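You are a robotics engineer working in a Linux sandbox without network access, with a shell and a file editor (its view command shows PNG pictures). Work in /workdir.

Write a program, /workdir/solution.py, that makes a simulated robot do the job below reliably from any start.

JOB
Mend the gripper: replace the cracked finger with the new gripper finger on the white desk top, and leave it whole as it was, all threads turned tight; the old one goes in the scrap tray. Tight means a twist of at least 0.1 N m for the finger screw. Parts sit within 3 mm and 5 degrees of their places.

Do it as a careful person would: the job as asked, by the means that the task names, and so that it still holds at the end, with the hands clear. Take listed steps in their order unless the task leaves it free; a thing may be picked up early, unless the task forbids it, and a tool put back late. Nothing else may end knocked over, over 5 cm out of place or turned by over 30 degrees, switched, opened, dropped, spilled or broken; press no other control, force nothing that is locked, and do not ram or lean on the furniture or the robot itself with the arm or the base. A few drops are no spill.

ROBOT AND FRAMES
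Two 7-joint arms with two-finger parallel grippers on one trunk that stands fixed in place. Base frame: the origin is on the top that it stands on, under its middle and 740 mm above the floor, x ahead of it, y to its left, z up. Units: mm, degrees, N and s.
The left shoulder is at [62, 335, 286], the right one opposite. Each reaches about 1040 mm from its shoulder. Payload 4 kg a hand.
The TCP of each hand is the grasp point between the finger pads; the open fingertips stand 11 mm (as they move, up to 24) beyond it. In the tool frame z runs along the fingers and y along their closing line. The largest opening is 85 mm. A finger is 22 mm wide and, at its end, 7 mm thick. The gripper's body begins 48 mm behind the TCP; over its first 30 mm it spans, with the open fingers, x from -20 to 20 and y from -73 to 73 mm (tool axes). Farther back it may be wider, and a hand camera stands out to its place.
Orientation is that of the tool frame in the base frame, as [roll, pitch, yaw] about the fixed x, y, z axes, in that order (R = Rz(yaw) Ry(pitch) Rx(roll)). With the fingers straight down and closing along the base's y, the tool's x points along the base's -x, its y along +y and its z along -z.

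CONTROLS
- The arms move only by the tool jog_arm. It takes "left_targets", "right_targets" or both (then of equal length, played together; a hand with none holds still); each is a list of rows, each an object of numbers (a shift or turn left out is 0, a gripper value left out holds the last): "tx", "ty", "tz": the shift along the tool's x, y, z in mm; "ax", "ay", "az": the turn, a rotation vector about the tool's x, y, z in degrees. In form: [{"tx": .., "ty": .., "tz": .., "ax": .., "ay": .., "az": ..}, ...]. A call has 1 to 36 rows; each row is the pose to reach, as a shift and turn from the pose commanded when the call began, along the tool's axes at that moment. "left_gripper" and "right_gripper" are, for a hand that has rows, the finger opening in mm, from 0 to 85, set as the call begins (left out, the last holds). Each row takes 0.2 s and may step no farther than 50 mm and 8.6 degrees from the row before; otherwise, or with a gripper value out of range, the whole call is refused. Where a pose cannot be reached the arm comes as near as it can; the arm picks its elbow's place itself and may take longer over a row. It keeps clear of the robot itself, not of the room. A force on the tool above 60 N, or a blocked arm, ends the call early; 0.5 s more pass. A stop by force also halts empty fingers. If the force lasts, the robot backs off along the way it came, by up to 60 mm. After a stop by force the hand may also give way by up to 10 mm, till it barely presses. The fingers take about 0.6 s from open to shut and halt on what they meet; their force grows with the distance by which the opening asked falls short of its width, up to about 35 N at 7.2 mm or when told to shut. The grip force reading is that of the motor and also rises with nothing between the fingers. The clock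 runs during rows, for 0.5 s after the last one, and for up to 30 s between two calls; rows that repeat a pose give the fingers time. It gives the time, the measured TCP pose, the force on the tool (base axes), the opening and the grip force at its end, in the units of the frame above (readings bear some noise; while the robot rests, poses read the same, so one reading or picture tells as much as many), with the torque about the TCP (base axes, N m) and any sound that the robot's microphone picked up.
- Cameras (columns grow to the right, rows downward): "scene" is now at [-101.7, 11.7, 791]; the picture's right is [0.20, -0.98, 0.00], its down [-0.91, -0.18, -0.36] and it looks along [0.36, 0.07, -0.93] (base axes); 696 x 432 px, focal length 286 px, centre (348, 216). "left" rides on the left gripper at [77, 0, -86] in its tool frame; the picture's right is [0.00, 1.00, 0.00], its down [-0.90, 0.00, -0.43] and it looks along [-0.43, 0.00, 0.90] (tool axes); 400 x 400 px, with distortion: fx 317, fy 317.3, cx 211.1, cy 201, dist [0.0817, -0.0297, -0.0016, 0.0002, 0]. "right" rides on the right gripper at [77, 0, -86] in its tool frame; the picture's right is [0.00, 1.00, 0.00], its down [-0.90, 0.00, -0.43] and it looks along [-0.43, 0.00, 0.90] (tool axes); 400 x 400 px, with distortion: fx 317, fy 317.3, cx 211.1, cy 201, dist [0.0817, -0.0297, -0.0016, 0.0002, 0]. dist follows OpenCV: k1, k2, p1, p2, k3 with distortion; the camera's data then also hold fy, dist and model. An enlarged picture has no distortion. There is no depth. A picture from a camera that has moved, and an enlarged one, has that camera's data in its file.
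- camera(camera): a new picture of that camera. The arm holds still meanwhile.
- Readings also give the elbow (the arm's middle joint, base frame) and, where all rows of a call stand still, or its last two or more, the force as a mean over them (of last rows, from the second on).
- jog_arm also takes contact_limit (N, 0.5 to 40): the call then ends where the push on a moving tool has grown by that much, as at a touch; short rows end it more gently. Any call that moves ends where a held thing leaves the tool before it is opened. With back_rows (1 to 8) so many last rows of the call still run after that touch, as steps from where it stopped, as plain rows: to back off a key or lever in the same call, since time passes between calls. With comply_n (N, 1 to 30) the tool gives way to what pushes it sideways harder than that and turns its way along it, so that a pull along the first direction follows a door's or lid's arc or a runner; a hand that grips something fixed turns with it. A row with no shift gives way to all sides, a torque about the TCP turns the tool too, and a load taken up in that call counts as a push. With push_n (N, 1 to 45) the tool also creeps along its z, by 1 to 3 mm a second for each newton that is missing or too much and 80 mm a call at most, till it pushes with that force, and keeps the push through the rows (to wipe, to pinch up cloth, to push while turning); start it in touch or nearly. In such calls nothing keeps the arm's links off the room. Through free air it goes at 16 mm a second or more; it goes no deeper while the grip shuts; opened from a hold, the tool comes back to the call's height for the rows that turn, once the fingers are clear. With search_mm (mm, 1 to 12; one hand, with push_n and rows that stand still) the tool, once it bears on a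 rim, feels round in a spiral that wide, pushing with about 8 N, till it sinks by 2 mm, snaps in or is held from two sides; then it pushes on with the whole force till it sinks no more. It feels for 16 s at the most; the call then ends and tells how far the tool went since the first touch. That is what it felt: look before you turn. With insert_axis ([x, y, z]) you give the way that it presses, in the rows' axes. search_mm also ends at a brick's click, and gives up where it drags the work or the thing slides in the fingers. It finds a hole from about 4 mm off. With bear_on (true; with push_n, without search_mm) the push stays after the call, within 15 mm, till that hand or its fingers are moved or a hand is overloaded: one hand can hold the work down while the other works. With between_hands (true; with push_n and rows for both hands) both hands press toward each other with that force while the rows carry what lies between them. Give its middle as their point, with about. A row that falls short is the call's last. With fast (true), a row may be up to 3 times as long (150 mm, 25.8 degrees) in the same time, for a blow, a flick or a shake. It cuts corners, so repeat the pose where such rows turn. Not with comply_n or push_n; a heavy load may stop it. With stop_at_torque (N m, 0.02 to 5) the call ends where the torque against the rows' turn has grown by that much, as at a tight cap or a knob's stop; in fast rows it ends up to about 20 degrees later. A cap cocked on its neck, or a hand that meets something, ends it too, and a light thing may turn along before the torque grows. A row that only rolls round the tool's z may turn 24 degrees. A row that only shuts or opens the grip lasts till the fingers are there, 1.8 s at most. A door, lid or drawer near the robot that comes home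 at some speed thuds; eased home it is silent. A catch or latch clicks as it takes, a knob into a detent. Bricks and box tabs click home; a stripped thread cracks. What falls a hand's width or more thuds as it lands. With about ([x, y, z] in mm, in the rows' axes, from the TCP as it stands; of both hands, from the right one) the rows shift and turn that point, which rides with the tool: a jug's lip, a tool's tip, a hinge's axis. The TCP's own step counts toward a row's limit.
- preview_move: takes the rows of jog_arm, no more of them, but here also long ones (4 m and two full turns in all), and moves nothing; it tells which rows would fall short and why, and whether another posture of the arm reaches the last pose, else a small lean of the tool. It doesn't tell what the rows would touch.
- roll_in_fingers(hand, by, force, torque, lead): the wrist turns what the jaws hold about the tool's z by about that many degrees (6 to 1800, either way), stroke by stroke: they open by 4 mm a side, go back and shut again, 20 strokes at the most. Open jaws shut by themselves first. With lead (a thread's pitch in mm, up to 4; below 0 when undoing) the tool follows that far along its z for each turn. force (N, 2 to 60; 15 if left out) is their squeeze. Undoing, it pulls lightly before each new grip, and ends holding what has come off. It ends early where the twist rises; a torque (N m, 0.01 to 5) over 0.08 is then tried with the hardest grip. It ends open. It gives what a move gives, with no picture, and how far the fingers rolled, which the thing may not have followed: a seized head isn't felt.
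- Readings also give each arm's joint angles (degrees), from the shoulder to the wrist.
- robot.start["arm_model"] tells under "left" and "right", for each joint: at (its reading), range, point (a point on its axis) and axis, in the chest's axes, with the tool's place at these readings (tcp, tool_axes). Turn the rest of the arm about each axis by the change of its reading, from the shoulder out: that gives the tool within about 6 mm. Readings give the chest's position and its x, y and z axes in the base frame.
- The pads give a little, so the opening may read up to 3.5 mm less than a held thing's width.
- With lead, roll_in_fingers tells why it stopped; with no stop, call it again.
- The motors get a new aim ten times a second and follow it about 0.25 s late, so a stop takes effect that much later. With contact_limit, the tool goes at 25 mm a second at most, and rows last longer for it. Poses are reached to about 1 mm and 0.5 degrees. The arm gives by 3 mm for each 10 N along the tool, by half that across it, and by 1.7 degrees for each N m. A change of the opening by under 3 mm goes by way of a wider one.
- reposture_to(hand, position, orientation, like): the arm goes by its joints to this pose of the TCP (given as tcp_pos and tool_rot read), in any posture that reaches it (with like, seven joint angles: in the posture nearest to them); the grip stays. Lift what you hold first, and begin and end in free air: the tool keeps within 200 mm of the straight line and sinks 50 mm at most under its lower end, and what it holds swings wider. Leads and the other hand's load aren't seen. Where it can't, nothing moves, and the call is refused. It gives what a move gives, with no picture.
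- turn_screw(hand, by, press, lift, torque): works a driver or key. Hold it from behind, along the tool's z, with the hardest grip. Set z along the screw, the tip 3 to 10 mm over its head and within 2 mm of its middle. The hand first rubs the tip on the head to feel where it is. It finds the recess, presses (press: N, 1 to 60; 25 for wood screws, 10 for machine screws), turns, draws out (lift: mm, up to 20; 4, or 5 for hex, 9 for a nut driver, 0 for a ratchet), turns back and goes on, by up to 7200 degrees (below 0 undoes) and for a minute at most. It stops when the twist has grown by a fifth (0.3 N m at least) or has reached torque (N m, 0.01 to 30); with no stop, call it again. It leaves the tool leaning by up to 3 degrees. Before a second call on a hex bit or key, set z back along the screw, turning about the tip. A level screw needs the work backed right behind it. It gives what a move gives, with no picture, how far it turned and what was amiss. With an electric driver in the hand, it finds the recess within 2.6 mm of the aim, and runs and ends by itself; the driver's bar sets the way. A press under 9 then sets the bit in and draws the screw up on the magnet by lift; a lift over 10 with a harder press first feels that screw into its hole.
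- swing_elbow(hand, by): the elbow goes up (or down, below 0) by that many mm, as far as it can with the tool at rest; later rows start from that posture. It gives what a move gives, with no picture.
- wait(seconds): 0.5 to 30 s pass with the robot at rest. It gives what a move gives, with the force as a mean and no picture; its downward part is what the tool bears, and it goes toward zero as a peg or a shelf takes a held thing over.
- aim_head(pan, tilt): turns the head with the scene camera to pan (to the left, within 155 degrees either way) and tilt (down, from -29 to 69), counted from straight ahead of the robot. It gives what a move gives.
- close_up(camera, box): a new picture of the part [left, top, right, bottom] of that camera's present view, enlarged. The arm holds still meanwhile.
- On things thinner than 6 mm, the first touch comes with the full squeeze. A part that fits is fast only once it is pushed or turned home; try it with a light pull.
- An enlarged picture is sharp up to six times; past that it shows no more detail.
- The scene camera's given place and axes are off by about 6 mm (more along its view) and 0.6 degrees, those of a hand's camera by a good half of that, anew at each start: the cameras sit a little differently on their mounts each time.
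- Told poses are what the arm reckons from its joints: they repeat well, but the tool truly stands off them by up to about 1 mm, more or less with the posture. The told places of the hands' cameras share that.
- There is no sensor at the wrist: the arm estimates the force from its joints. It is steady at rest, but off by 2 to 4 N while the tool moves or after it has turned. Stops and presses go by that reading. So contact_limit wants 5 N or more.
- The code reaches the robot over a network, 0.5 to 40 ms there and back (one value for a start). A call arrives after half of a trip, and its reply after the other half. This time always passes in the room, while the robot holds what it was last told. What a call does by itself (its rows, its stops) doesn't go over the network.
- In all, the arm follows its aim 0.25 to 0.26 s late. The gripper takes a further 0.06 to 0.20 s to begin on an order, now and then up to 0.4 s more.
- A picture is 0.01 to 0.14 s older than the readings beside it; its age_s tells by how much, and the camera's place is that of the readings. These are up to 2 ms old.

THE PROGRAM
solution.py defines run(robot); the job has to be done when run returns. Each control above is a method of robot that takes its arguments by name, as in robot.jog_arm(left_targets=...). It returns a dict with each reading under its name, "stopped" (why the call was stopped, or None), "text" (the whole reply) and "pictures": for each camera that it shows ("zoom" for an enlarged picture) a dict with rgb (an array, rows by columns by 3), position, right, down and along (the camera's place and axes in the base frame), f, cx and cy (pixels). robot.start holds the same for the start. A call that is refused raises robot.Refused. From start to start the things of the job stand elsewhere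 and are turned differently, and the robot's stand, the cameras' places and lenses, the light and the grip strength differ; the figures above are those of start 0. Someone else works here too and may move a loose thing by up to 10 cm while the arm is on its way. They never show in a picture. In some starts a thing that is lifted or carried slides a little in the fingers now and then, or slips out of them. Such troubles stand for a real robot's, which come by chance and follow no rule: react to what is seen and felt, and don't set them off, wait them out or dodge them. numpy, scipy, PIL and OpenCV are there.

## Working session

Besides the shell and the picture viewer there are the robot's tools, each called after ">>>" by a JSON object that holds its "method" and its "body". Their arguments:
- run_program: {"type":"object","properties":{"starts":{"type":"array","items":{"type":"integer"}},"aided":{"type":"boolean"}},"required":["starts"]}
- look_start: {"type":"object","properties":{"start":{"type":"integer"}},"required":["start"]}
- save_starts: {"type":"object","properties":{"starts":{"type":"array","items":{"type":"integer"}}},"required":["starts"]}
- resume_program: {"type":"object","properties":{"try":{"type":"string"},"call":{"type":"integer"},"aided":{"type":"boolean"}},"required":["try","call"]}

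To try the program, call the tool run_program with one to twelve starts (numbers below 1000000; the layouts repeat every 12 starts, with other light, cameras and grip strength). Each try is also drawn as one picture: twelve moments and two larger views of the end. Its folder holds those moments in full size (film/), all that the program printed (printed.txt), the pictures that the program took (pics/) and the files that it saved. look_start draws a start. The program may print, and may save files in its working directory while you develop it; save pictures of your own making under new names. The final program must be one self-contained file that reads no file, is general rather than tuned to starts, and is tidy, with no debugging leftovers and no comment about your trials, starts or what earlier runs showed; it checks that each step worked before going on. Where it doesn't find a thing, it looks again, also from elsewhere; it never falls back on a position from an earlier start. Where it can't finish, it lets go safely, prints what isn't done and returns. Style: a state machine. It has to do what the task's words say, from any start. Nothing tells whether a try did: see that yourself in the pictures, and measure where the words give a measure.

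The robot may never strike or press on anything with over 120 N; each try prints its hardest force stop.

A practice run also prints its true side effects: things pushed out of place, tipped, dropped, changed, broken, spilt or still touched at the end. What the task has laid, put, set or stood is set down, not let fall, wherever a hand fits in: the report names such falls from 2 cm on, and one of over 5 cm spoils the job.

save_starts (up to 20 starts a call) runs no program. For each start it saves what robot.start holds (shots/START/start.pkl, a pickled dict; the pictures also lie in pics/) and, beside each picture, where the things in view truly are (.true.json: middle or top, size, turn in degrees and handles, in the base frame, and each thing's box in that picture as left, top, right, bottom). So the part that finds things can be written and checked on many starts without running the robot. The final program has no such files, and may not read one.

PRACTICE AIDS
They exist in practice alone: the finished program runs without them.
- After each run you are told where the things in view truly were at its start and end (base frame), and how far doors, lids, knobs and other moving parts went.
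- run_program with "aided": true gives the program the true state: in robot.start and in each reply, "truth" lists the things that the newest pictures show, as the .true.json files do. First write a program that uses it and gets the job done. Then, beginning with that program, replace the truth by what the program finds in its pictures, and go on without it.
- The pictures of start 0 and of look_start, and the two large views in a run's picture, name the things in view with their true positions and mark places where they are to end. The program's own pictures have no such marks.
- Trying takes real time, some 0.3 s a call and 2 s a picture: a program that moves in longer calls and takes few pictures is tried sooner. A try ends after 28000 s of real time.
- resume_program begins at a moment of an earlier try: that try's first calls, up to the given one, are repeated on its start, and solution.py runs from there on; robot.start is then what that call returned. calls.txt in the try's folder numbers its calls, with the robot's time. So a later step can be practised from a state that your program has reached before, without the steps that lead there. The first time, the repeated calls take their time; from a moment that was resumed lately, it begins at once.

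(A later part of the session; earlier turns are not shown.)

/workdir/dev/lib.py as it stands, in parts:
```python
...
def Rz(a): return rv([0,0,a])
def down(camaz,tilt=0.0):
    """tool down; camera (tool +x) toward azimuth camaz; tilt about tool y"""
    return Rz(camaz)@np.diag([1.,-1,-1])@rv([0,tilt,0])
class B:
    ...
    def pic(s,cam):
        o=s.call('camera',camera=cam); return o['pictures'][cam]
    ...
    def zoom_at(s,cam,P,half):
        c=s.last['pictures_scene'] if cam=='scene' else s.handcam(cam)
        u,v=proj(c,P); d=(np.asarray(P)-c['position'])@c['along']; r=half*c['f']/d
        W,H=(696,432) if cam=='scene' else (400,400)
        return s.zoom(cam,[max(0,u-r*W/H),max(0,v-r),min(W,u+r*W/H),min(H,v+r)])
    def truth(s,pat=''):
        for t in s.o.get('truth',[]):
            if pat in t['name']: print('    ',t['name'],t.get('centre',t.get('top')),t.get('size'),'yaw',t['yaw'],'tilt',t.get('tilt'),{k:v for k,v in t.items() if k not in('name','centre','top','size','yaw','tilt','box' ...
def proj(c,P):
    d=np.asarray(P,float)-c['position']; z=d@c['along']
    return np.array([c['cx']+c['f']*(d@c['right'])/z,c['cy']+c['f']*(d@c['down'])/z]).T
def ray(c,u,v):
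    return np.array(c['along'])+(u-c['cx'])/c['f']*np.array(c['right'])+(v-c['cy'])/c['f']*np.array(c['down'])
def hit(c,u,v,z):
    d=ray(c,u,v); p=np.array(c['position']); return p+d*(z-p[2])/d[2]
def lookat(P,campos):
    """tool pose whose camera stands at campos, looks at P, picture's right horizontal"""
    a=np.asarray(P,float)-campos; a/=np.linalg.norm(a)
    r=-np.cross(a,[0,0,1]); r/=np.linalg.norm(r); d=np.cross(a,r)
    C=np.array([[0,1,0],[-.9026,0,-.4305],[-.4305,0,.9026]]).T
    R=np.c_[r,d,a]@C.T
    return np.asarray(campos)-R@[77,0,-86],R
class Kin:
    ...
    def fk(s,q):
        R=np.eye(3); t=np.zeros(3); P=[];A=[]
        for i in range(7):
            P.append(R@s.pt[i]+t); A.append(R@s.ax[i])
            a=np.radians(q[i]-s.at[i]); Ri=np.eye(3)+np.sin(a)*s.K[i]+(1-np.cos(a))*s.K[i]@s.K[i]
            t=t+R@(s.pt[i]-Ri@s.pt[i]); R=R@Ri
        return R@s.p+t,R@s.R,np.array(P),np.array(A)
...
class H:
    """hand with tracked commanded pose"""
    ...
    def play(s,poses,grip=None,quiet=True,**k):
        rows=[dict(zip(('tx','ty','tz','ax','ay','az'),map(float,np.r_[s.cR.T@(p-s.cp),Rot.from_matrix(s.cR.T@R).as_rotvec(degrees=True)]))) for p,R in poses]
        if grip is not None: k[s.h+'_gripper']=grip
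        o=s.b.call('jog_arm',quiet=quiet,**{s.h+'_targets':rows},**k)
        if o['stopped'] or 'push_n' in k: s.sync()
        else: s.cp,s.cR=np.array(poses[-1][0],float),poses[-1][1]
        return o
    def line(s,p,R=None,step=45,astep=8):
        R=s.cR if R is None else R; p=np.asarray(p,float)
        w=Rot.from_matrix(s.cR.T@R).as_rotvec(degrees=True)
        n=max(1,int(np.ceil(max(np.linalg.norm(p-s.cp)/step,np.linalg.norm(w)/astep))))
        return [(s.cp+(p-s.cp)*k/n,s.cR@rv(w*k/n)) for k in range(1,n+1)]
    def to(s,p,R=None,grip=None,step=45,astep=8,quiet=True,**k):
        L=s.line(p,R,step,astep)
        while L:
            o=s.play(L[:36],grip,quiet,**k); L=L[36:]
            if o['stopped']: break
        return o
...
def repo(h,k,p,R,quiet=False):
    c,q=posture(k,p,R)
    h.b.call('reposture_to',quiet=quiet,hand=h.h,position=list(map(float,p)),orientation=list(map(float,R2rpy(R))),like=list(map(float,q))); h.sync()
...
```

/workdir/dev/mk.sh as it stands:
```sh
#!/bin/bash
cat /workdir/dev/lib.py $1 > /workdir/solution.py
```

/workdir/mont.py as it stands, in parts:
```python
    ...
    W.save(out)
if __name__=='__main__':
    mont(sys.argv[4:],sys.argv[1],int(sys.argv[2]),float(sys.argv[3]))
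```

>>> {"method": "run_program", "body": {"starts": [2,3,14,16], "aided": true}}

```text
start 2: the program crashed; ended at 25 s after 6 calls; force stops 0; side effects: none; picture: runs/021_start2/film.png
truly, at the start (base frame, mm): gripper finger middle [116.0, -109.0, 35.0], turned -176.0 degrees; gripper finger middle [190.0, -171.0, 109.0], turned 90.0 degrees; cracked finger middle [190.0, -269.0, 109.0], turned -90.0 degrees; scrap tray top [246.0, 14.0, 4.0], turned -85.0 degrees; leaflet middle [485.0, -238.0, 133.0], turned -83.0 degrees; safety goggles middle [530.0, -660.0, 37.0], turned -105.0 degrees; cross screwdriver middle [189.0, -438.0, 15.0], turned -2.0 degrees; scrap tray middle [246.0, 14.0, 14.0], turned -85.0 degrees
truly, at the end (base frame, mm): gripper finger middle [116.0, -109.0, 35.0], turned -176.0 degrees; gripper finger middle [190.0, -171.0, 109.0], turned 90.0 degrees; cracked finger middle [190.0, -269.0, 109.0], turned -90.0 degrees; scrap tray top [246.0, 14.0, 4.0], turned -85.0 degrees; cross screwdriver middle [189.0, -438.0, 15.0], turned -2.0 degrees; screw holder middle [82.0, -191.0, 7.0], turned -54.0 degrees; leaflet middle [485.0, -238.0, 133.0], turned -83.0 degrees; scrap tray middle [246.0, 14.0, 14.0], turned -85.0 degrees; safety goggles middle [530.0, -660.0, 37.0], turned -105.0 degrees
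1 reposture_to t 15.3 r [330.1, -679.7, 419.5] [-179.8, 0.0, 90.0] F [1.9, 1.8, 4.0] T [-0.2, 0.12, 0.11] op 85.3 0.1 q [-53, 18, -2, 64, 1, 98, 142]   
2 camera
3 reposture_to t 22.5 l [189.8, -288.7, 330.2] [-179.9, 0.1, -89.8] F [-4.8, 2.5, 1.6] T [-0.46, -0.74, 0.87] op 85.3 0.0 q [79, 52, 3, 20, -3, 108, 12]   
5 jog_arm t 25.2 l [190.5, -289.3, 171.6] [179.9, -0.2, -113.7] F [1.0, 1.5, -2.4] T [-0.31, 0.13, 0.11] op 15.3 0.1 q [76, 51, -6, 52, 4, 77, 34]   ['left hand out of reach, approached as far as the arm can: row 4 (row 4: the arm would meet the other arm; short by 4.0 mm and 0.0 degrees)']
Traceback (most recent call last):
  File "solution.py", line 165, in run
    h.play([P(a) for a in (-A,-A/3,A/3,A)],grip=0)
    ~~~~~~^^^^^^^^^^^^^^^^^^^^^^^^^^^^^^^^^^^^^^^^
  File "solution.py", line 112, in play
    o=s.b.call('jog_arm',quiet=quiet,**{s.h+'_targets':rows},**k)
  File "solution.py", line 15, in call
    o=getattr(s.r,name)(**k); s.n+=1
Refused: row 1 steps farther than a row can; nothing moved

start 3: the program crashed; ended at 27 s after 6 calls; force stops 0; side effects: none; picture: runs/021_start3/film.png
truly, at the start (base frame, mm): gripper finger middle [309.0, -158.0, 35.0], turned -145.0 degrees; gripper finger middle [190.0, -171.0, 109.0], turned 90.0 degrees; cracked finger middle [190.0, -269.0, 109.0], turned -90.0 degrees; scrap tray top [211.0, 25.0, 4.0], turned 62.0 degrees; leaflet middle [512.0, -175.0, 133.0], turned -81.0 degrees; safety goggles middle [530.0, -660.0, 37.0], turned -105.0 degrees; scrap tray middle [211.0, 25.0, 14.0], turned 62.0 degrees
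truly, at the end (base frame, mm): gripper finger middle [309.0, -158.0, 35.0], turned -145.0 degrees; gripper finger middle [190.0, -171.0, 109.0], turned 90.0 degrees; cracked finger middle [190.0, -269.0, 109.0], turned -90.0 degrees; scrap tray top [211.0, 25.0, 4.0], turned 62.0 degrees; cross screwdriver middle [110.0, -446.0, 15.0], turned -23.0 degrees; screw holder middle [76.0, -143.0, 7.0], turned -81.0 degrees; leaflet middle [512.0, -175.0, 133.0], turned -81.0 degrees; scrap tray middle [211.0, 25.0, 14.0], turned 62.0 degrees; safety goggles middle [530.0, -660.0, 37.0], turned -105.0 degrees
1 reposture_to t 15.3 r [330.7, -679.6, 419.5] [-180.0, 0.2, 89.7] F [-1.2, -0.2, -1.4] T [0.29, 0.36, -0.25] op 85.3 0.2 q [-51, 18, 2, 64, 0, 98, 142]   
2 camera
3 reposture_to t 22.0 l [189.9, -289.0, 329.8] [179.8, 0.2, -90.0] F [1.2, 3.4, 0.3] T [-0.72, 0.18, -0.07] op 85.3 0.0 q [78, 53, 2, 19, -2, 109, 12]   
5 jog_arm t 27.2 l [190.7, -289.6, 170.1] [-179.8, 0.1, -113.7] F [-0.3, 0.9, 1.7] T [0.09, 0.14, -0.07] op 14.7 0.0 q [58, 66, -71, 51, 60, 92, 9]   ['left hand out of reach, approached as far as the arm can: row 5 (row 5: the arm would meet the other arm; short by 3.0 mm and 0.0 degrees)']
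Traceback (most recent call last):
  File "solution.py", line 165, in run
    h.play([P(a) for a in (-A,-A/3,A/3,A)],grip=0)
    ~~~~~~^^^^^^^^^^^^^^^^^^^^^^^^^^^^^^^^^^^^^^^^
  File "solution.py", line 112, in play
    o=s.b.call('jog_arm',quiet=quiet,**{s.h+'_targets':rows},**k)
  File "solution.py", line 15, in call
    o=getattr(s.r,name)(**k); s.n+=1
Refused: row 1 steps farther than a row can; nothing moved

start 14: the program crashed; ended at 26 s after 6 calls; force stops 0; side effects: none; picture: runs/021_start14/film.png
truly, at the start (base frame, mm): gripper finger middle [116.0, -109.0, 35.0], turned -176.0 degrees; gripper finger middle [190.0, -171.0, 109.0], turned 90.0 degrees; cracked finger middle [190.0, -269.0, 109.0], turned -90.0 degrees; scrap tray top [246.0, 14.0, 4.0], turned -85.0 degrees; safety goggles middle [530.0, -660.0, 37.0], turned -105.0 degrees; leaflet middle [485.0, -238.0, 133.0], turned -83.0 degrees; cross screwdriver middle [189.0, -438.0, 15.0], turned -2.0 degrees; scrap tray middle [246.0, 14.0, 14.0], turned -85.0 degrees
truly, at the end (base frame, mm): gripper finger middle [116.0, -109.0, 35.0], turned -176.0 degrees; gripper finger middle [190.0, -171.0, 109.0], turned 90.0 degrees; cracked finger middle [190.0, -269.0, 109.0], turned -90.0 degrees; scrap tray top [246.0, 14.0, 4.0], turned -85.0 degrees; cross screwdriver middle [189.0, -438.0, 15.0], turned -2.0 degrees; screw holder middle [82.0, -191.0, 7.0], turned -54.0 degrees; leaflet middle [485.0, -238.0, 133.0], turned -83.0 degrees; scrap tray middle [246.0, 14.0, 14.0], turned -85.0 degrees; safety goggles middle [530.0, -660.0, 37.0], turned -105.0 degrees
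1 reposture_to t 15.3 r [330.5, -680.7, 420.0] [-179.9, 0.1, 89.8] F [-0.2, -0.4, -2.7] T [0.18, 0.19, -0.02] op 85.3 0.0 q [-53, 18, -1, 64, 0, 98, 142]   
2 camera
3 reposture_to t 22.2 l [189.3, -289.3, 330.0] [-179.9, 0.0, -90.1] F [-0.5, -1.5, -0.6] T [0.29, 0.12, 0.28] op 85.3 0.0 q [78, 52, 1, 20, -1, 108, 12]   
5 jog_arm t 25.6 l [190.4, -288.9, 170.4] [179.9, -0.1, -113.7] F [0.0, -0.7, 0.6] T [0.13, -0.09, -0.03] op 15.3 0.0 q [76, 51, -4, 52, 3, 77, 34]   ['left hand out of reach, approached as far as the arm can: row 5 (row 5: the arm would meet the other arm; short by 4.0 mm and 0.0 degrees)']
Traceback (most recent call last):
  File "solution.py", line 165, in run
    h.play([P(a) for a in (-A,-A/3,A/3,A)],grip=0)
    ~~~~~~^^^^^^^^^^^^^^^^^^^^^^^^^^^^^^^^^^^^^^^^
  File "solution.py", line 112, in play
    o=s.b.call('jog_arm',quiet=quiet,**{s.h+'_targets':rows},**k)
  File "solution.py", line 15, in call
    o=getattr(s.r,name)(**k); s.n+=1
Refused: row 1 steps farther than a row can; nothing moved

start 16: the program ran to its end; ended at 56 s after 22 calls; force stops 0; side effects: none; picture: runs/021_start16/film.png
truly, at the start (base frame, mm): gripper finger middle [113.0, 12.0, 35.0], turned -32.0 degrees; gripper finger middle [190.0, -71.0, 109.0], turned 90.0 degrees; cracked finger middle [190.0, -169.0, 109.0], turned -90.0 degrees; scrap tray top [238.0, 148.0, 4.0], turned -106.0 degrees; safety goggles middle [530.0, -560.0, 37.0], turned -105.0 degrees; leaflet middle [470.0, -38.0, 133.0], turned -80.0 degrees; cross screwdriver middle [261.0, -330.0, 15.0], turned -7.0 degrees; parts bin middle [810.0, -600.0, 63.0], turned 90.0 degrees; scrap tray middle [238.0, 148.0, 14.0], turned -106.0 degrees
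truly, at the end (base frame, mm): gripper finger middle [113.0, 12.0, 35.0], turned -32.0 degrees; gripper finger middle [190.0, -71.0, 109.0], turned 90.0 degrees; finger screw middle [190.0, -167.0, 78.0], turned -8.0 degrees; finger screw middle [190.0, -189.0, 78.0], turned 97.0 degrees; cracked finger middle [190.0, -169.0, 109.0], turned -90.0 degrees; scrap tray top [238.0, 148.0, 4.0], turned -106.0 degrees; cross screwdriver middle [261.0, -330.0, 15.0], turned -7.0 degrees; screw holder middle [13.0, -127.0, 7.0], turned -108.0 degrees; leaflet middle [470.0, -38.0, 133.0], turned -80.0 degrees; scrap tray middle [238.0, 148.0, 14.0], turned -106.0 degrees; safety goggles middle [530.0, -560.0, 37.0], turned -105.0 degrees
1 reposture_to t 15.3 r [330.1, -680.0, 420.2] [-180.0, 0.0, 89.9] F [1.1, 0.5, 3.5] T [0.08, -0.02, -0.12] op 85.1 0.0 q [-52, 18, 1, 64, 0, 98, 143]   
2 camera
3 reposture_to t 22.4 l [189.8, -188.9, 330.1] [-180.0, 0.1, -90.1] F [-2.1, -1.6, 3.0] T [0.46, -0.05, 0.36] op 85.1 0.0 q [76, 32, 0, 59, 0, 89, 14]   
5 jog_arm t 27.7 l [189.8, -189.3, 106.6] [179.9, 0.1, -121.7] F [0.6, 0.4, 1.3] T [-0.15, 0.1, 0.15] op 15.7 0.1 q [71, 42, -8, 84, 7, 55, 41] STOP stopped in row 16 (left hand): the force on the tool changed by as much as was asked; the commanded pose now l 
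[-0.9 -0.4  1.1] [-2.9 -1.2  2.2] 10.4 30.7 [ 98.7  46.5  41.   85.2 -33.4  60.8   8.3] []
[-1.1  0.1  0.9] [-2.4 -2.2  2.5] 10.4 31.1 [ 98.4  46.2  40.6  85.6 -33.5  60.5   8.8] []
[-1.  -0.3  1.1] [-1.  -3.1  3.5] 10.4 31.0 [ 98.3  46.2  40.4  85.5 -33.2  60.5   8.4] []
14 jog_arm t 45.6 l [189.5, -170.1, 106.5] [-179.9, 0.0, -104.1] F [1.7, 0.1, 0.4] T [-0.24, 0.38, 0.12] op 15.1 0.2 q [74, 40, -3, 88, 2, 52, 27] STOP stopped in row 15 (left hand): the force on the tool changed by as much as was asked; the commanded pose now l 
[-0.83 -0.29  1.1 ] [-0.6  1.3  2.5] 10.4 31.1 [77.7 39.6  4.  88.4 -3.5 52.   3.6] []
[-1.03  0.21  1.2 ] [-0.6  0.5  4.1] 10.9 30.7 [77.7 39.5  4.1 88.6 -3.5 51.9  4.1] []
[-0.83  0.11  1.2 ] [-1.  -0.8  1.4] 10.4 31.1 [76.8 39.5  2.9 88.6 -2.9 51.8  3.6] []
22 camera
```

```bash
cd /workdir
cat > dev/e14.py <<'EOF'
def run(robot):
    b=B(robot); L=H(b,'left'); R=H(b,'right'); kl=Kin(robot.start,'left'); kr=Kin(robot.start,'right')
    repo(L,kl,[300,330,330],down(90)); L.play([(L.cp,L.cR)],grip=11)
    p,Rr=lookat([0,0,200],np.array([400,-330,330.])); repo(R,kr,p,Rr); b.pic('right')
    p,Rr=lookat([300,330,450],np.array([560,0,520.])); repo(R,kr,p,Rr); b.pic('right')
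    repo(L,kl,[300,330,330],down(30)); b.pic('right');b.zoom_at('right',[300,330,440],160)
    repo(L,kl,[300,330,330],down(-60)); b.zoom_at('right',[300,330,440],160)
    repo(L,kl,[300,330,330],down(0))
    for P in ([60,40,30],[100,330,30],[900,330,30],[60,-200,40],[60,-60,300]):
        rows=b.rows('left',P,down(0),step=5000,astep=360)
        o=robot.preview_move(left_targets=rows); print(P,o['text'],[k for k in o])
    b.pic('scene'); b.truth('holder');b.truth('driver')
EOF
dev/mk.sh dev/e14.py
```

```text
(no output)
```

>>> {"method": "run_program", "body": {"starts": [11], "aided": true}}

```text
start 11: the program crashed; ended at 20 s after 4 calls; force stops 0; side effects: none; picture: runs/022_start11/film.png
truly, at the start (base frame, mm): gripper finger middle [222.0, -95.0, 35.0], turned -131.0 degrees; gripper finger middle [110.0, -29.0, 109.0], turned -90.0 degrees; cracked finger middle [110.0, 69.0, 109.0], turned 90.0 degrees; scrap tray top [53.0, -170.0, 4.0], turned 95.0 degrees; screw holder middle [244.0, 67.0, 7.0], turned 103.0 degrees; cross screwdriver middle [226.0, 225.0, 15.0], turned 161.0 degrees
truly, at the end (base frame, mm): gripper finger middle [222.0, -95.0, 35.0], turned -131.0 degrees; gripper finger middle [110.0, -29.0, 109.0], turned -90.0 degrees; finger screw middle [110.0, -27.0, 77.0], turned 90.0 degrees; finger screw middle [110.0, -49.0, 77.0], turned 90.0 degrees; finger screw middle [110.0, 89.0, 77.0], turned 90.0 degrees; cracked finger middle [110.0, 69.0, 109.0], turned 90.0 degrees; scrap tray top [53.0, -170.0, 4.0], turned 95.0 degrees; cross screwdriver middle [226.0, 225.0, 15.0], turned 161.0 degrees; screw holder middle [244.0, 67.0, 7.0], turned 103.0 degrees; scrap tray middle [53.0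, -170.0, 14.0], turned 95.0 degrees
1 reposture_to t 12.3 l [300.1, 329.5, 329.9] [180.0, 0.0, 89.9] F [1.8, -1.6, 0.8] T [0.16, 0.0, 0.27] op 85.3 0.1 q [-2, -9, -2, 111, 0, 79, -89]   
3 reposture_to t 20.4 r [311.1, -256.8, 334.9] [-180.0, 50.4, -39.5] F [-4.3, 0.5, -6.7] T [0.44, -0.43, -0.18] op 85.3 0.0 q [-12, 23, -2, 94, -23, 108, -28]   
4 camera
Traceback (most recent call last):
  File "solution.py", line 157, in run
    p,Rr=lookat([300,330,450],np.array([560,0,520.])); repo(R,kr,p,Rr); b.pic('right')
                                                       ~~~~^^^^^^^^^^^
  File "solution.py", line 149, in repo
    c,q=posture(k,p,R)
    ^^^
TypeError: cannot unpack non-iterable NoneType object
```

```bash
cd /workdir; python3 - <<'EOF'
s=open('dev/e14.py').read()
a=s.index("    p,Rr=lookat([300,330,450]"); e=s.index("    for P in")
s=s[:a]+"""    p,Rr=lookat([330,200,230],np.array([400,-250,330.])); repo(R,kr,p,Rr)
    repo(L,kl,[330,200,330],down(0)); L.to([330,200,120]); b.pic('right');b.zoom_at('right',[330,200,240],160)
    L.to([330,200,120],down(-80)); b.zoom_at('right',[330,200,240],160)
    L.to([300,330,330],down(0))
"""+s[e:]
open('dev/e14.py','w').write(s)
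EOF
dev/mk.sh dev/e14.py
```

```text
(no output)
```

>>> {"method": "run_program", "body": {"starts": [11]}}

```text
start 11: the program ran to its end; ended at 33 s after 18 calls; force stops 0; side effects: none; picture: runs/023_start11/film.png
truly, at the start (base frame, mm): gripper finger middle [222.0, -95.0, 35.0], turned -131.0 degrees; gripper finger middle [110.0, -29.0, 109.0], turned -90.0 degrees; cracked finger middle [110.0, 69.0, 109.0], turned 90.0 degrees; scrap tray top [53.0, -170.0, 4.0], turned 95.0 degrees; screw holder middle [244.0, 67.0, 7.0], turned 103.0 degrees; cross screwdriver middle [226.0, 225.0, 15.0], turned 161.0 degrees
truly, at the end (base frame, mm): gripper finger middle [222.0, -95.0, 35.0], turned -131.0 degrees; gripper finger middle [110.0, -29.0, 109.0], turned -90.0 degrees; finger screw middle [110.0, 67.0, 77.0], turned 90.0 degrees; finger screw middle [110.0, 89.0, 77.0], turned 90.0 degrees; cracked finger middle [110.0, 69.0, 109.0], turned 90.0 degrees; scrap tray top [53.0, -170.0, 4.0], turned 95.0 degrees; cross screwdriver middle [226.0, 225.0, 15.0], turned 161.0 degrees; screw holder middle [244.0, 67.0, 7.0], turned 103.0 degrees
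1 reposture_to t 12.3 l [300.0, 329.9, 330.1] [-179.9, -0.2, 89.8] F [1.6, -1.8, 0.7] T [0.19, -0.03, 0.29] op 85.3 0.1 q [-2, -9, -2, 110, 0, 79, -89]   
3 reposture_to t 20.4 r [311.0, -257.0, 334.3] [179.9, 50.3, -39.6] F [-3.9, 0.5, -6.9] T [0.47, -0.34, -0.18] op 85.3 0.0 q [-12, 23, -2, 94, -23, 108, -28]   
4 camera
5 reposture_to t 22.6 r [382.5, -136.4, 337.6] [179.9, 52.1, -81.0] F [-5.7, -1.7, -5.4] T [0.94, -0.74, -0.59] op 85.3 0.1 q [-7, 14, 1, 109, -50, 83, -55]   
6 reposture_to t 26.5 l [330.0, 200.2, 330.5] [-179.8, 0.1, -0.1] F [2.5, -3.7, -0.3] T [0.6, 0.31, 0.2] op 10.7 0.1 q [14, -1, -11, 103, 0, 78, -25]   
8 camera
9 close_up
11 close_up
[60, 40, 30] every row is in reach ['stopped', 'text', 'every row is in reach', 'pictures']
[100, 330, 30] left hand would fall short: row 1 (row 1: joint 4 at its end (1 is at the shoulder); short by 173.0 mm and 0.0 degrees; no clear posture reaches the last pose from here) ['stopped', 'text', 'left hand would fall short', 'pictures']
[900, 330, 30] left hand would fall short: row 1 (row 1: joint 4 at its end (1 is at the shoulder); short by 125.0 mm and 0.0 degrees; no clear posture reaches the last pose from here) ['stopped', 'text', 'left hand would fall short', 'pictures']
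[60, -200, 40] every row is in reach ['stopped', 'text', 'every row is in reach', 'pictures']
[60, -60, 300] every row is in reach ['stopped', 'text', 'every row is in reach', 'pictures']
13 camera
```

```bash
cd /workdir; python3 - <<'EOF'
from PIL import Image
import glob
f=sorted(glob.glob('runs/023_start11/pics/*.png'))[3:7]; print(f)
W=Image.new('RGB',(1200,1200))
for i,x in enumerate(f): W.paste(Image.open(x).resize((600,600),Image.LANCZOS).rotate(180).point(lambda v:255*(v/255)**.7),((i%2)*600,(i//2)*600))
W.save('pics/m.png')
EOF
```

```text
['runs/023_start11/pics/006_right.png', 'runs/023_start11/pics/011_right.png', 'runs/023_start11/pics/012_zoom.png', 'runs/023_start11/pics/014_zoom.png']
```

View /workdir/pics/m.png

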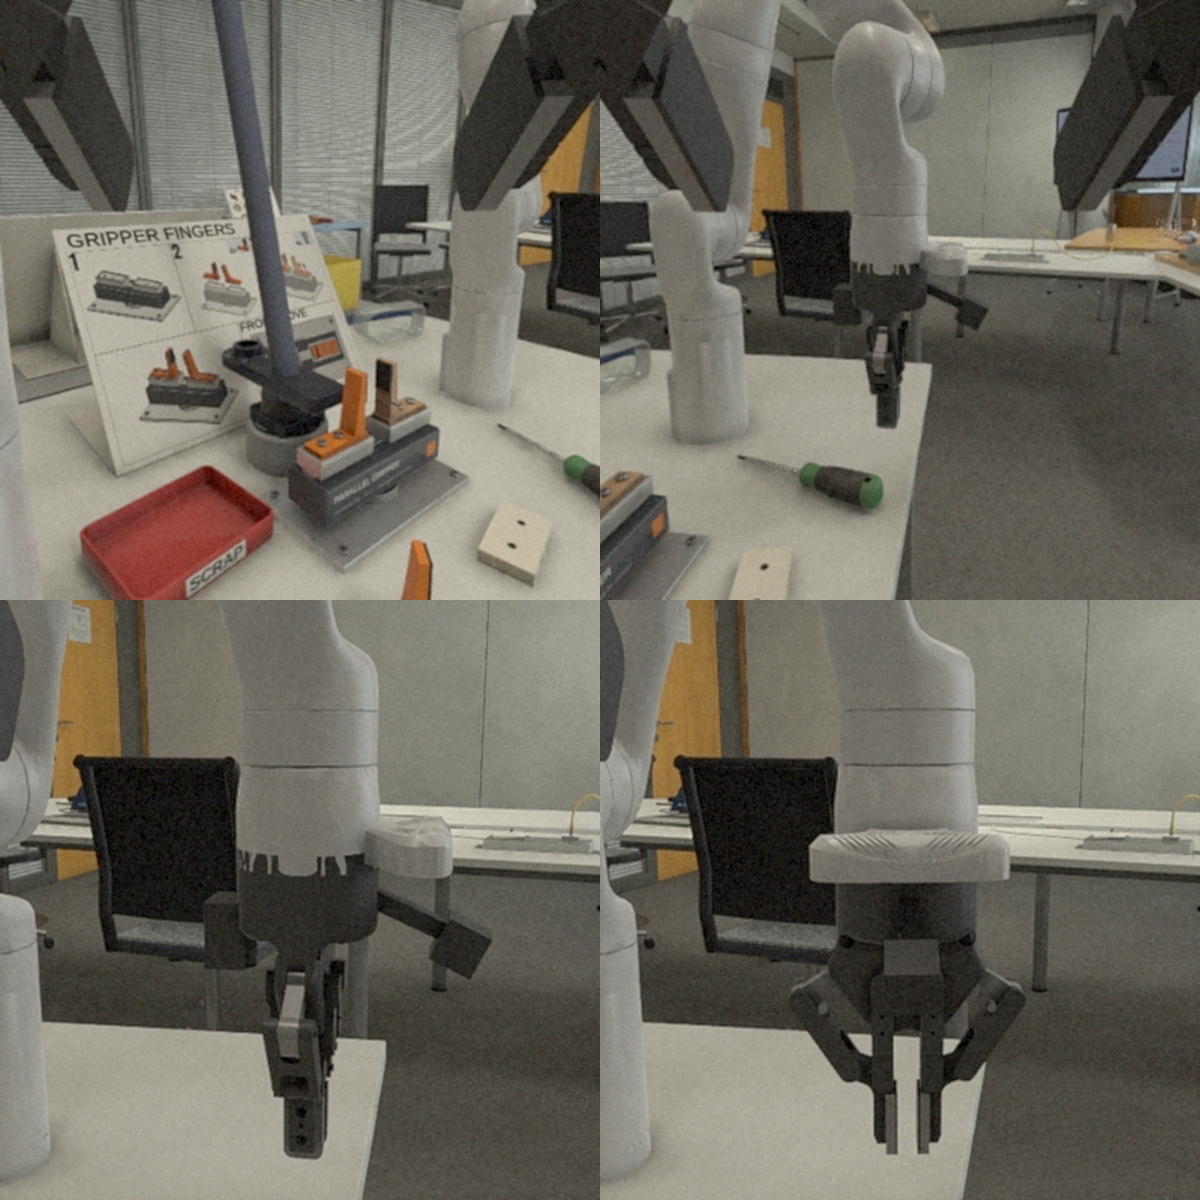

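```bash
cd /workdir
cat > dev/g2.py <<'EOF'
import sys; sys.path.insert(0,'/workdir/dev')
from lib import *
def cam(f):
    c=json.load(open(f)); return {k:np.array(v) if isinstance(v,list) else v for k,v in c.items()}
c=cam('/workdir/runs/023_start11/pics/006_right.json')
K=np.array([[c['f'],0,c['cx']],[0,c['fy'],c['cy']],[0,0,1]])
def hy(u,v,y):
    u,v=cv2.undistortPoints(np.array([[[(600-u)/1.5,(600-v)/1.5]]]),K,c['dist'],P=K)[0,0]
    d=ray(c,u,v); return c['position']+d*(y-c['position'][1])/d[1]
for n,u,v,y in [('pole base',286,374,0),('pole l',271,368,0),('pole r',300,366,0),('pole mid',258,200,0),('pole top',232,2,0),('plate front near',312,400,-24),('plate front far',343,383,24),('plate back',224,357,-24),('base l',246,440,-30),('leaflet top l',47,228,-178),('leaflet top r',306,214,242),('leaflet bot l',116,474,-178)]:
    print(n,hy(u,v,y))
c=cam('/workdir/runs/003_start1/pics/003_zoom.json')
for n,u,v,z in [('plate fl',362,572-432,95),('plate fr',490,578-432,95),('disc l',297,770-432,45),('disc r',526,775-432,45)]: print(n,hit(c,u,v,z))
EOF
python3 dev/g2.py; python3 -c "
from PIL import Image
W=Image.new('RGB',(1200,600))
W.paste(Image.open('shots/2/pics/000_scene.png').crop((250,250,400,400)).resize((600,600),Image.LANCZOS),(0,0))
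W.paste(Image.open('runs/023_start11/pics/006_right.png').rotate(180).crop((130,200,260,330)).resize((600,600),Image.LANCZOS).point(lambda v:255*(v/255)**.6),(600,0))
W.save('pics/m.png')"
```

```text
pole base [  5.95   0.   110.69]
pole l [-22.24   0.   109.15]
pole r [ 30.26   0.   128.21]
pole mid [-43.47   0.   306.8 ]
pole top [-83.9    0.   511.25]
plate front near [ 75.87 -24.   112.07]
plate front far [ 73.26  24.   115.96]
plate back [-88.82 -24.   109.48]
base l [-34.6  -30.    19.42]
leaflet top l [-222.63 -178.    272.06]
leaflet top r [-228.7  242.   269.6]
leaflet bot l [ -62.98 -178.     24.31]
plate fl [82.4  27.76 95.  ]
plate fr [ 83.57 -25.89  95.  ]
disc l [ 5.49 50.93 45.  ]
disc r [ 10.28 -48.08  45.  ]
```

View /workdir/pics/m.png

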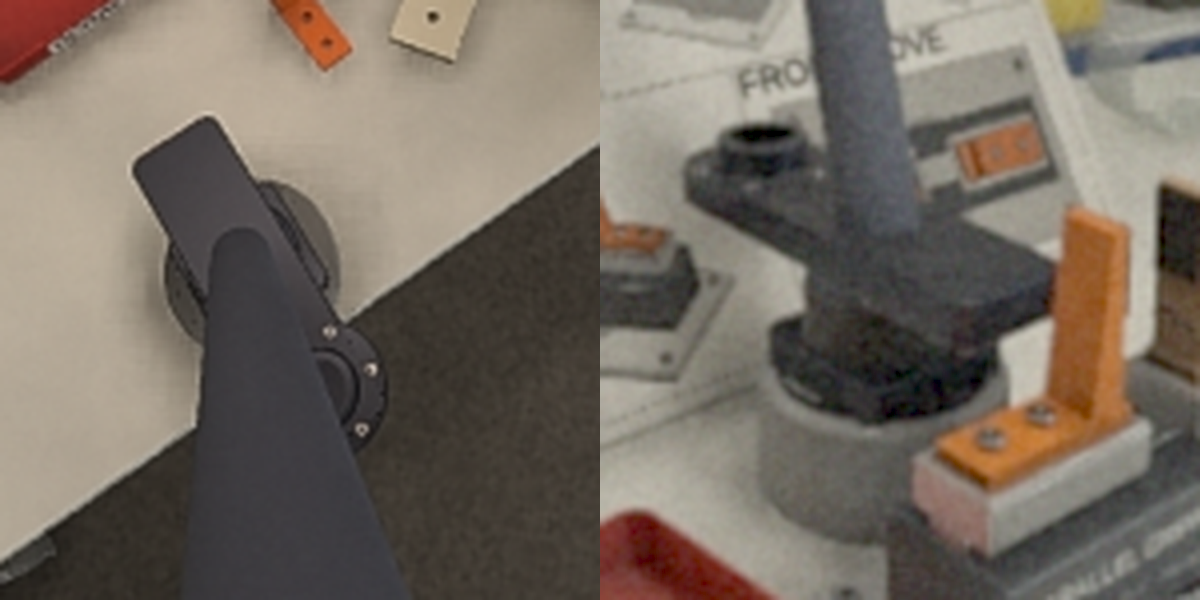

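```bash
cd /workdir
cat > dev/g3.py <<'EOF'
import sys; sys.path.insert(0,'/workdir/dev')
from lib import *
def cam(f):
    c=json.load(open(f+'.json')); c={k:np.array(v) if isinstance(v,list) else v for k,v in c.items()}; c['rgb']=cv2.imread(f+'.png'); return c
def ortho(c,centre,yaw,z,w,h,s):
    g=np.mgrid[:h*s,:w*s]; a=(g[1]/s-w/2); b_=-(g[0]/s-h/2)
    R=Rz(yaw); P=np.stack([centre[0]+R[0,0]*a+R[0,1]*b_,centre[1]+R[1,0]*a+R[1,1]*b_,a*0+z],-1).reshape(-1,3)
    uv=proj(c,P).reshape(h*s,w*s,2).astype(np.float32)
    im=cv2.remap(c['rgb'],uv[...,0],uv[...,1],cv2.INTER_CUBIC)
    for x in range(-w//2//10*10,w//2,10):
        X=int((x+w/2)*s); cv2.line(im,(X,0),(X,8),(0,0,255)); cv2.putText(im,str(x),(X-10,20),0,.35,(0,0,255))
    for y in range(-h//2//10*10,h//2,10):
        Y=int((h/2-y)*s); cv2.line(im,(0,Y),(8,Y),(0,0,255))
    return im
if __name__=='__main__':
    d='/workdir/runs/003_start1/pics/'
    a=ortho(cam(d+'004_zoom'),(209,-229),-33,15.5,240,60,5)
    b1=ortho(cam(d+'003_zoom'),(91,-64),-70,13,120,70,5); b2=ortho(cam(d+'003_zoom'),(44,112),-66,8,120,70,5)
    cv2.imwrite('/workdir/pics/m.png',np.vstack([a,np.hstack([b1,b2])]))
EOF
python3 dev/g3.py
```

```text
(no output)
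```

View /workdir/pics/m.png

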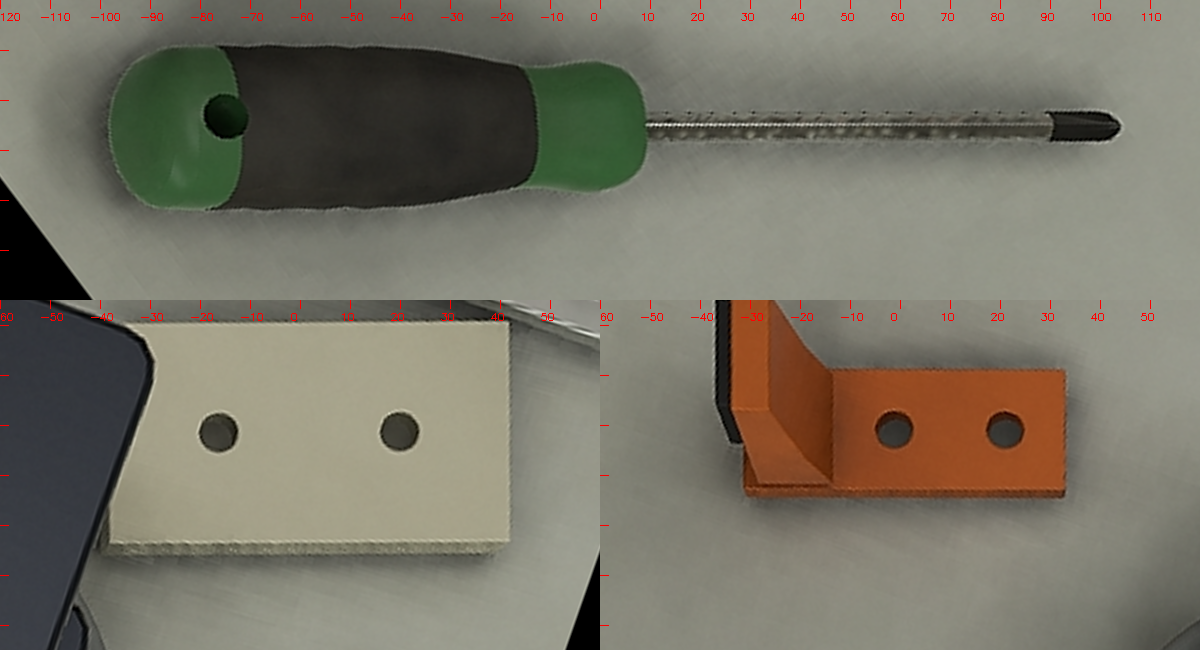

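```bash
cd /workdir
cat > dev/k2.py <<'EOF'
import sys,pickle; sys.path.insert(0,'/workdir/dev')
from lib import *
st=pickle.load(open('/workdir/shots/2/start.pkl','rb'))
for h in('left','right'):
    k=Kin(st,h); p,R,P,A=k.fk(np.zeros(7)); print(h,p,R.round(2).tolist(),A.round(2).tolist(),P.round().tolist())
for i,pts in ((3,[(932-696,558-432),(900-696,752-432),(1238-696,548-432),(1330-696,735-432)]),(1,[(846-696,68),(782-696,282),(1336-696,321)])):
    c=pickle.load(open(f'/workdir/shots/{i}/start.pkl','rb'))['pictures']['scene']
    print(i,[hit(c,u,v,0) for u,v in pts])
c=pickle.load(open(f'/workdir/shots/3/start.pkl','rb'))['pictures']['scene']; print('wall foot',hit(c,952-696,760-432,-740),hit(c,938-696,860-432,-740))
EOF
python3 dev/k2.py
```

```text
left [  59.82  328.67 1330.4 ] [[-1.0, 0.0, -0.0], [-0.0, -1.0, 0.0], [-0.0, 0.0, 1.0]] [[0.0, 0.0, -1.0], [-0.0, 1.0, 0.0], [-0.0, 0.0, 1.0], [-0.0, 1.0, -0.0], [-0.0, 0.0, 1.0], [-0.0, 1.0, -0.0], [-0.0, 0.0, 1.0]] [[60.0, 330.0, 158.0], [60.0, 335.0, 286.0], [60.0, 342.0, 496.0], [60.0, 335.0, 707.0], [60.0, 329.0, 915.0], [60.0, 329.0, 1021.0], [60.0, 329.0, 1188.0]]
right [  59.86 -328.63 1330.43] [[-1.0, -0.0, 0.0], [0.0, -1.0, -0.0], [0.0, -0.0, 1.0]] [[0.0, 0.0, 1.0], [0.0, 1.0, 0.0], [-0.0, 0.0, -1.0], [0.0, 1.0, 0.0], [0.0, 0.0, -1.0], [0.0, 1.0, 0.0], [-0.0, 0.0, -1.0]] [[60.0, -330.0, 158.0], [60.0, -335.0, 286.0], [60.0, -342.0, 496.0], [60.0, -335.0, 707.0], [60.0, -329.0, 915.0], [60.0, -329.0, 1021.0], [60.0, -329.0, 1188.0]]
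3 [array([672.65, 404.65,   0.  ]), array([-35.4, 398.4,   0. ]), array([ 676.11, -808.02,   -0.  ]), array([ -38.88, -826.43,    0.  ])]
1 [array([553.38, 607.45,   0.  ]), array([-43.37, 603.56,   0.  ]), array([ -41.32, -632.91,    0.  ])]
wall foot [ -29.13  485.69 -740.  ] [-458.23  506.16 -740.  ]
```

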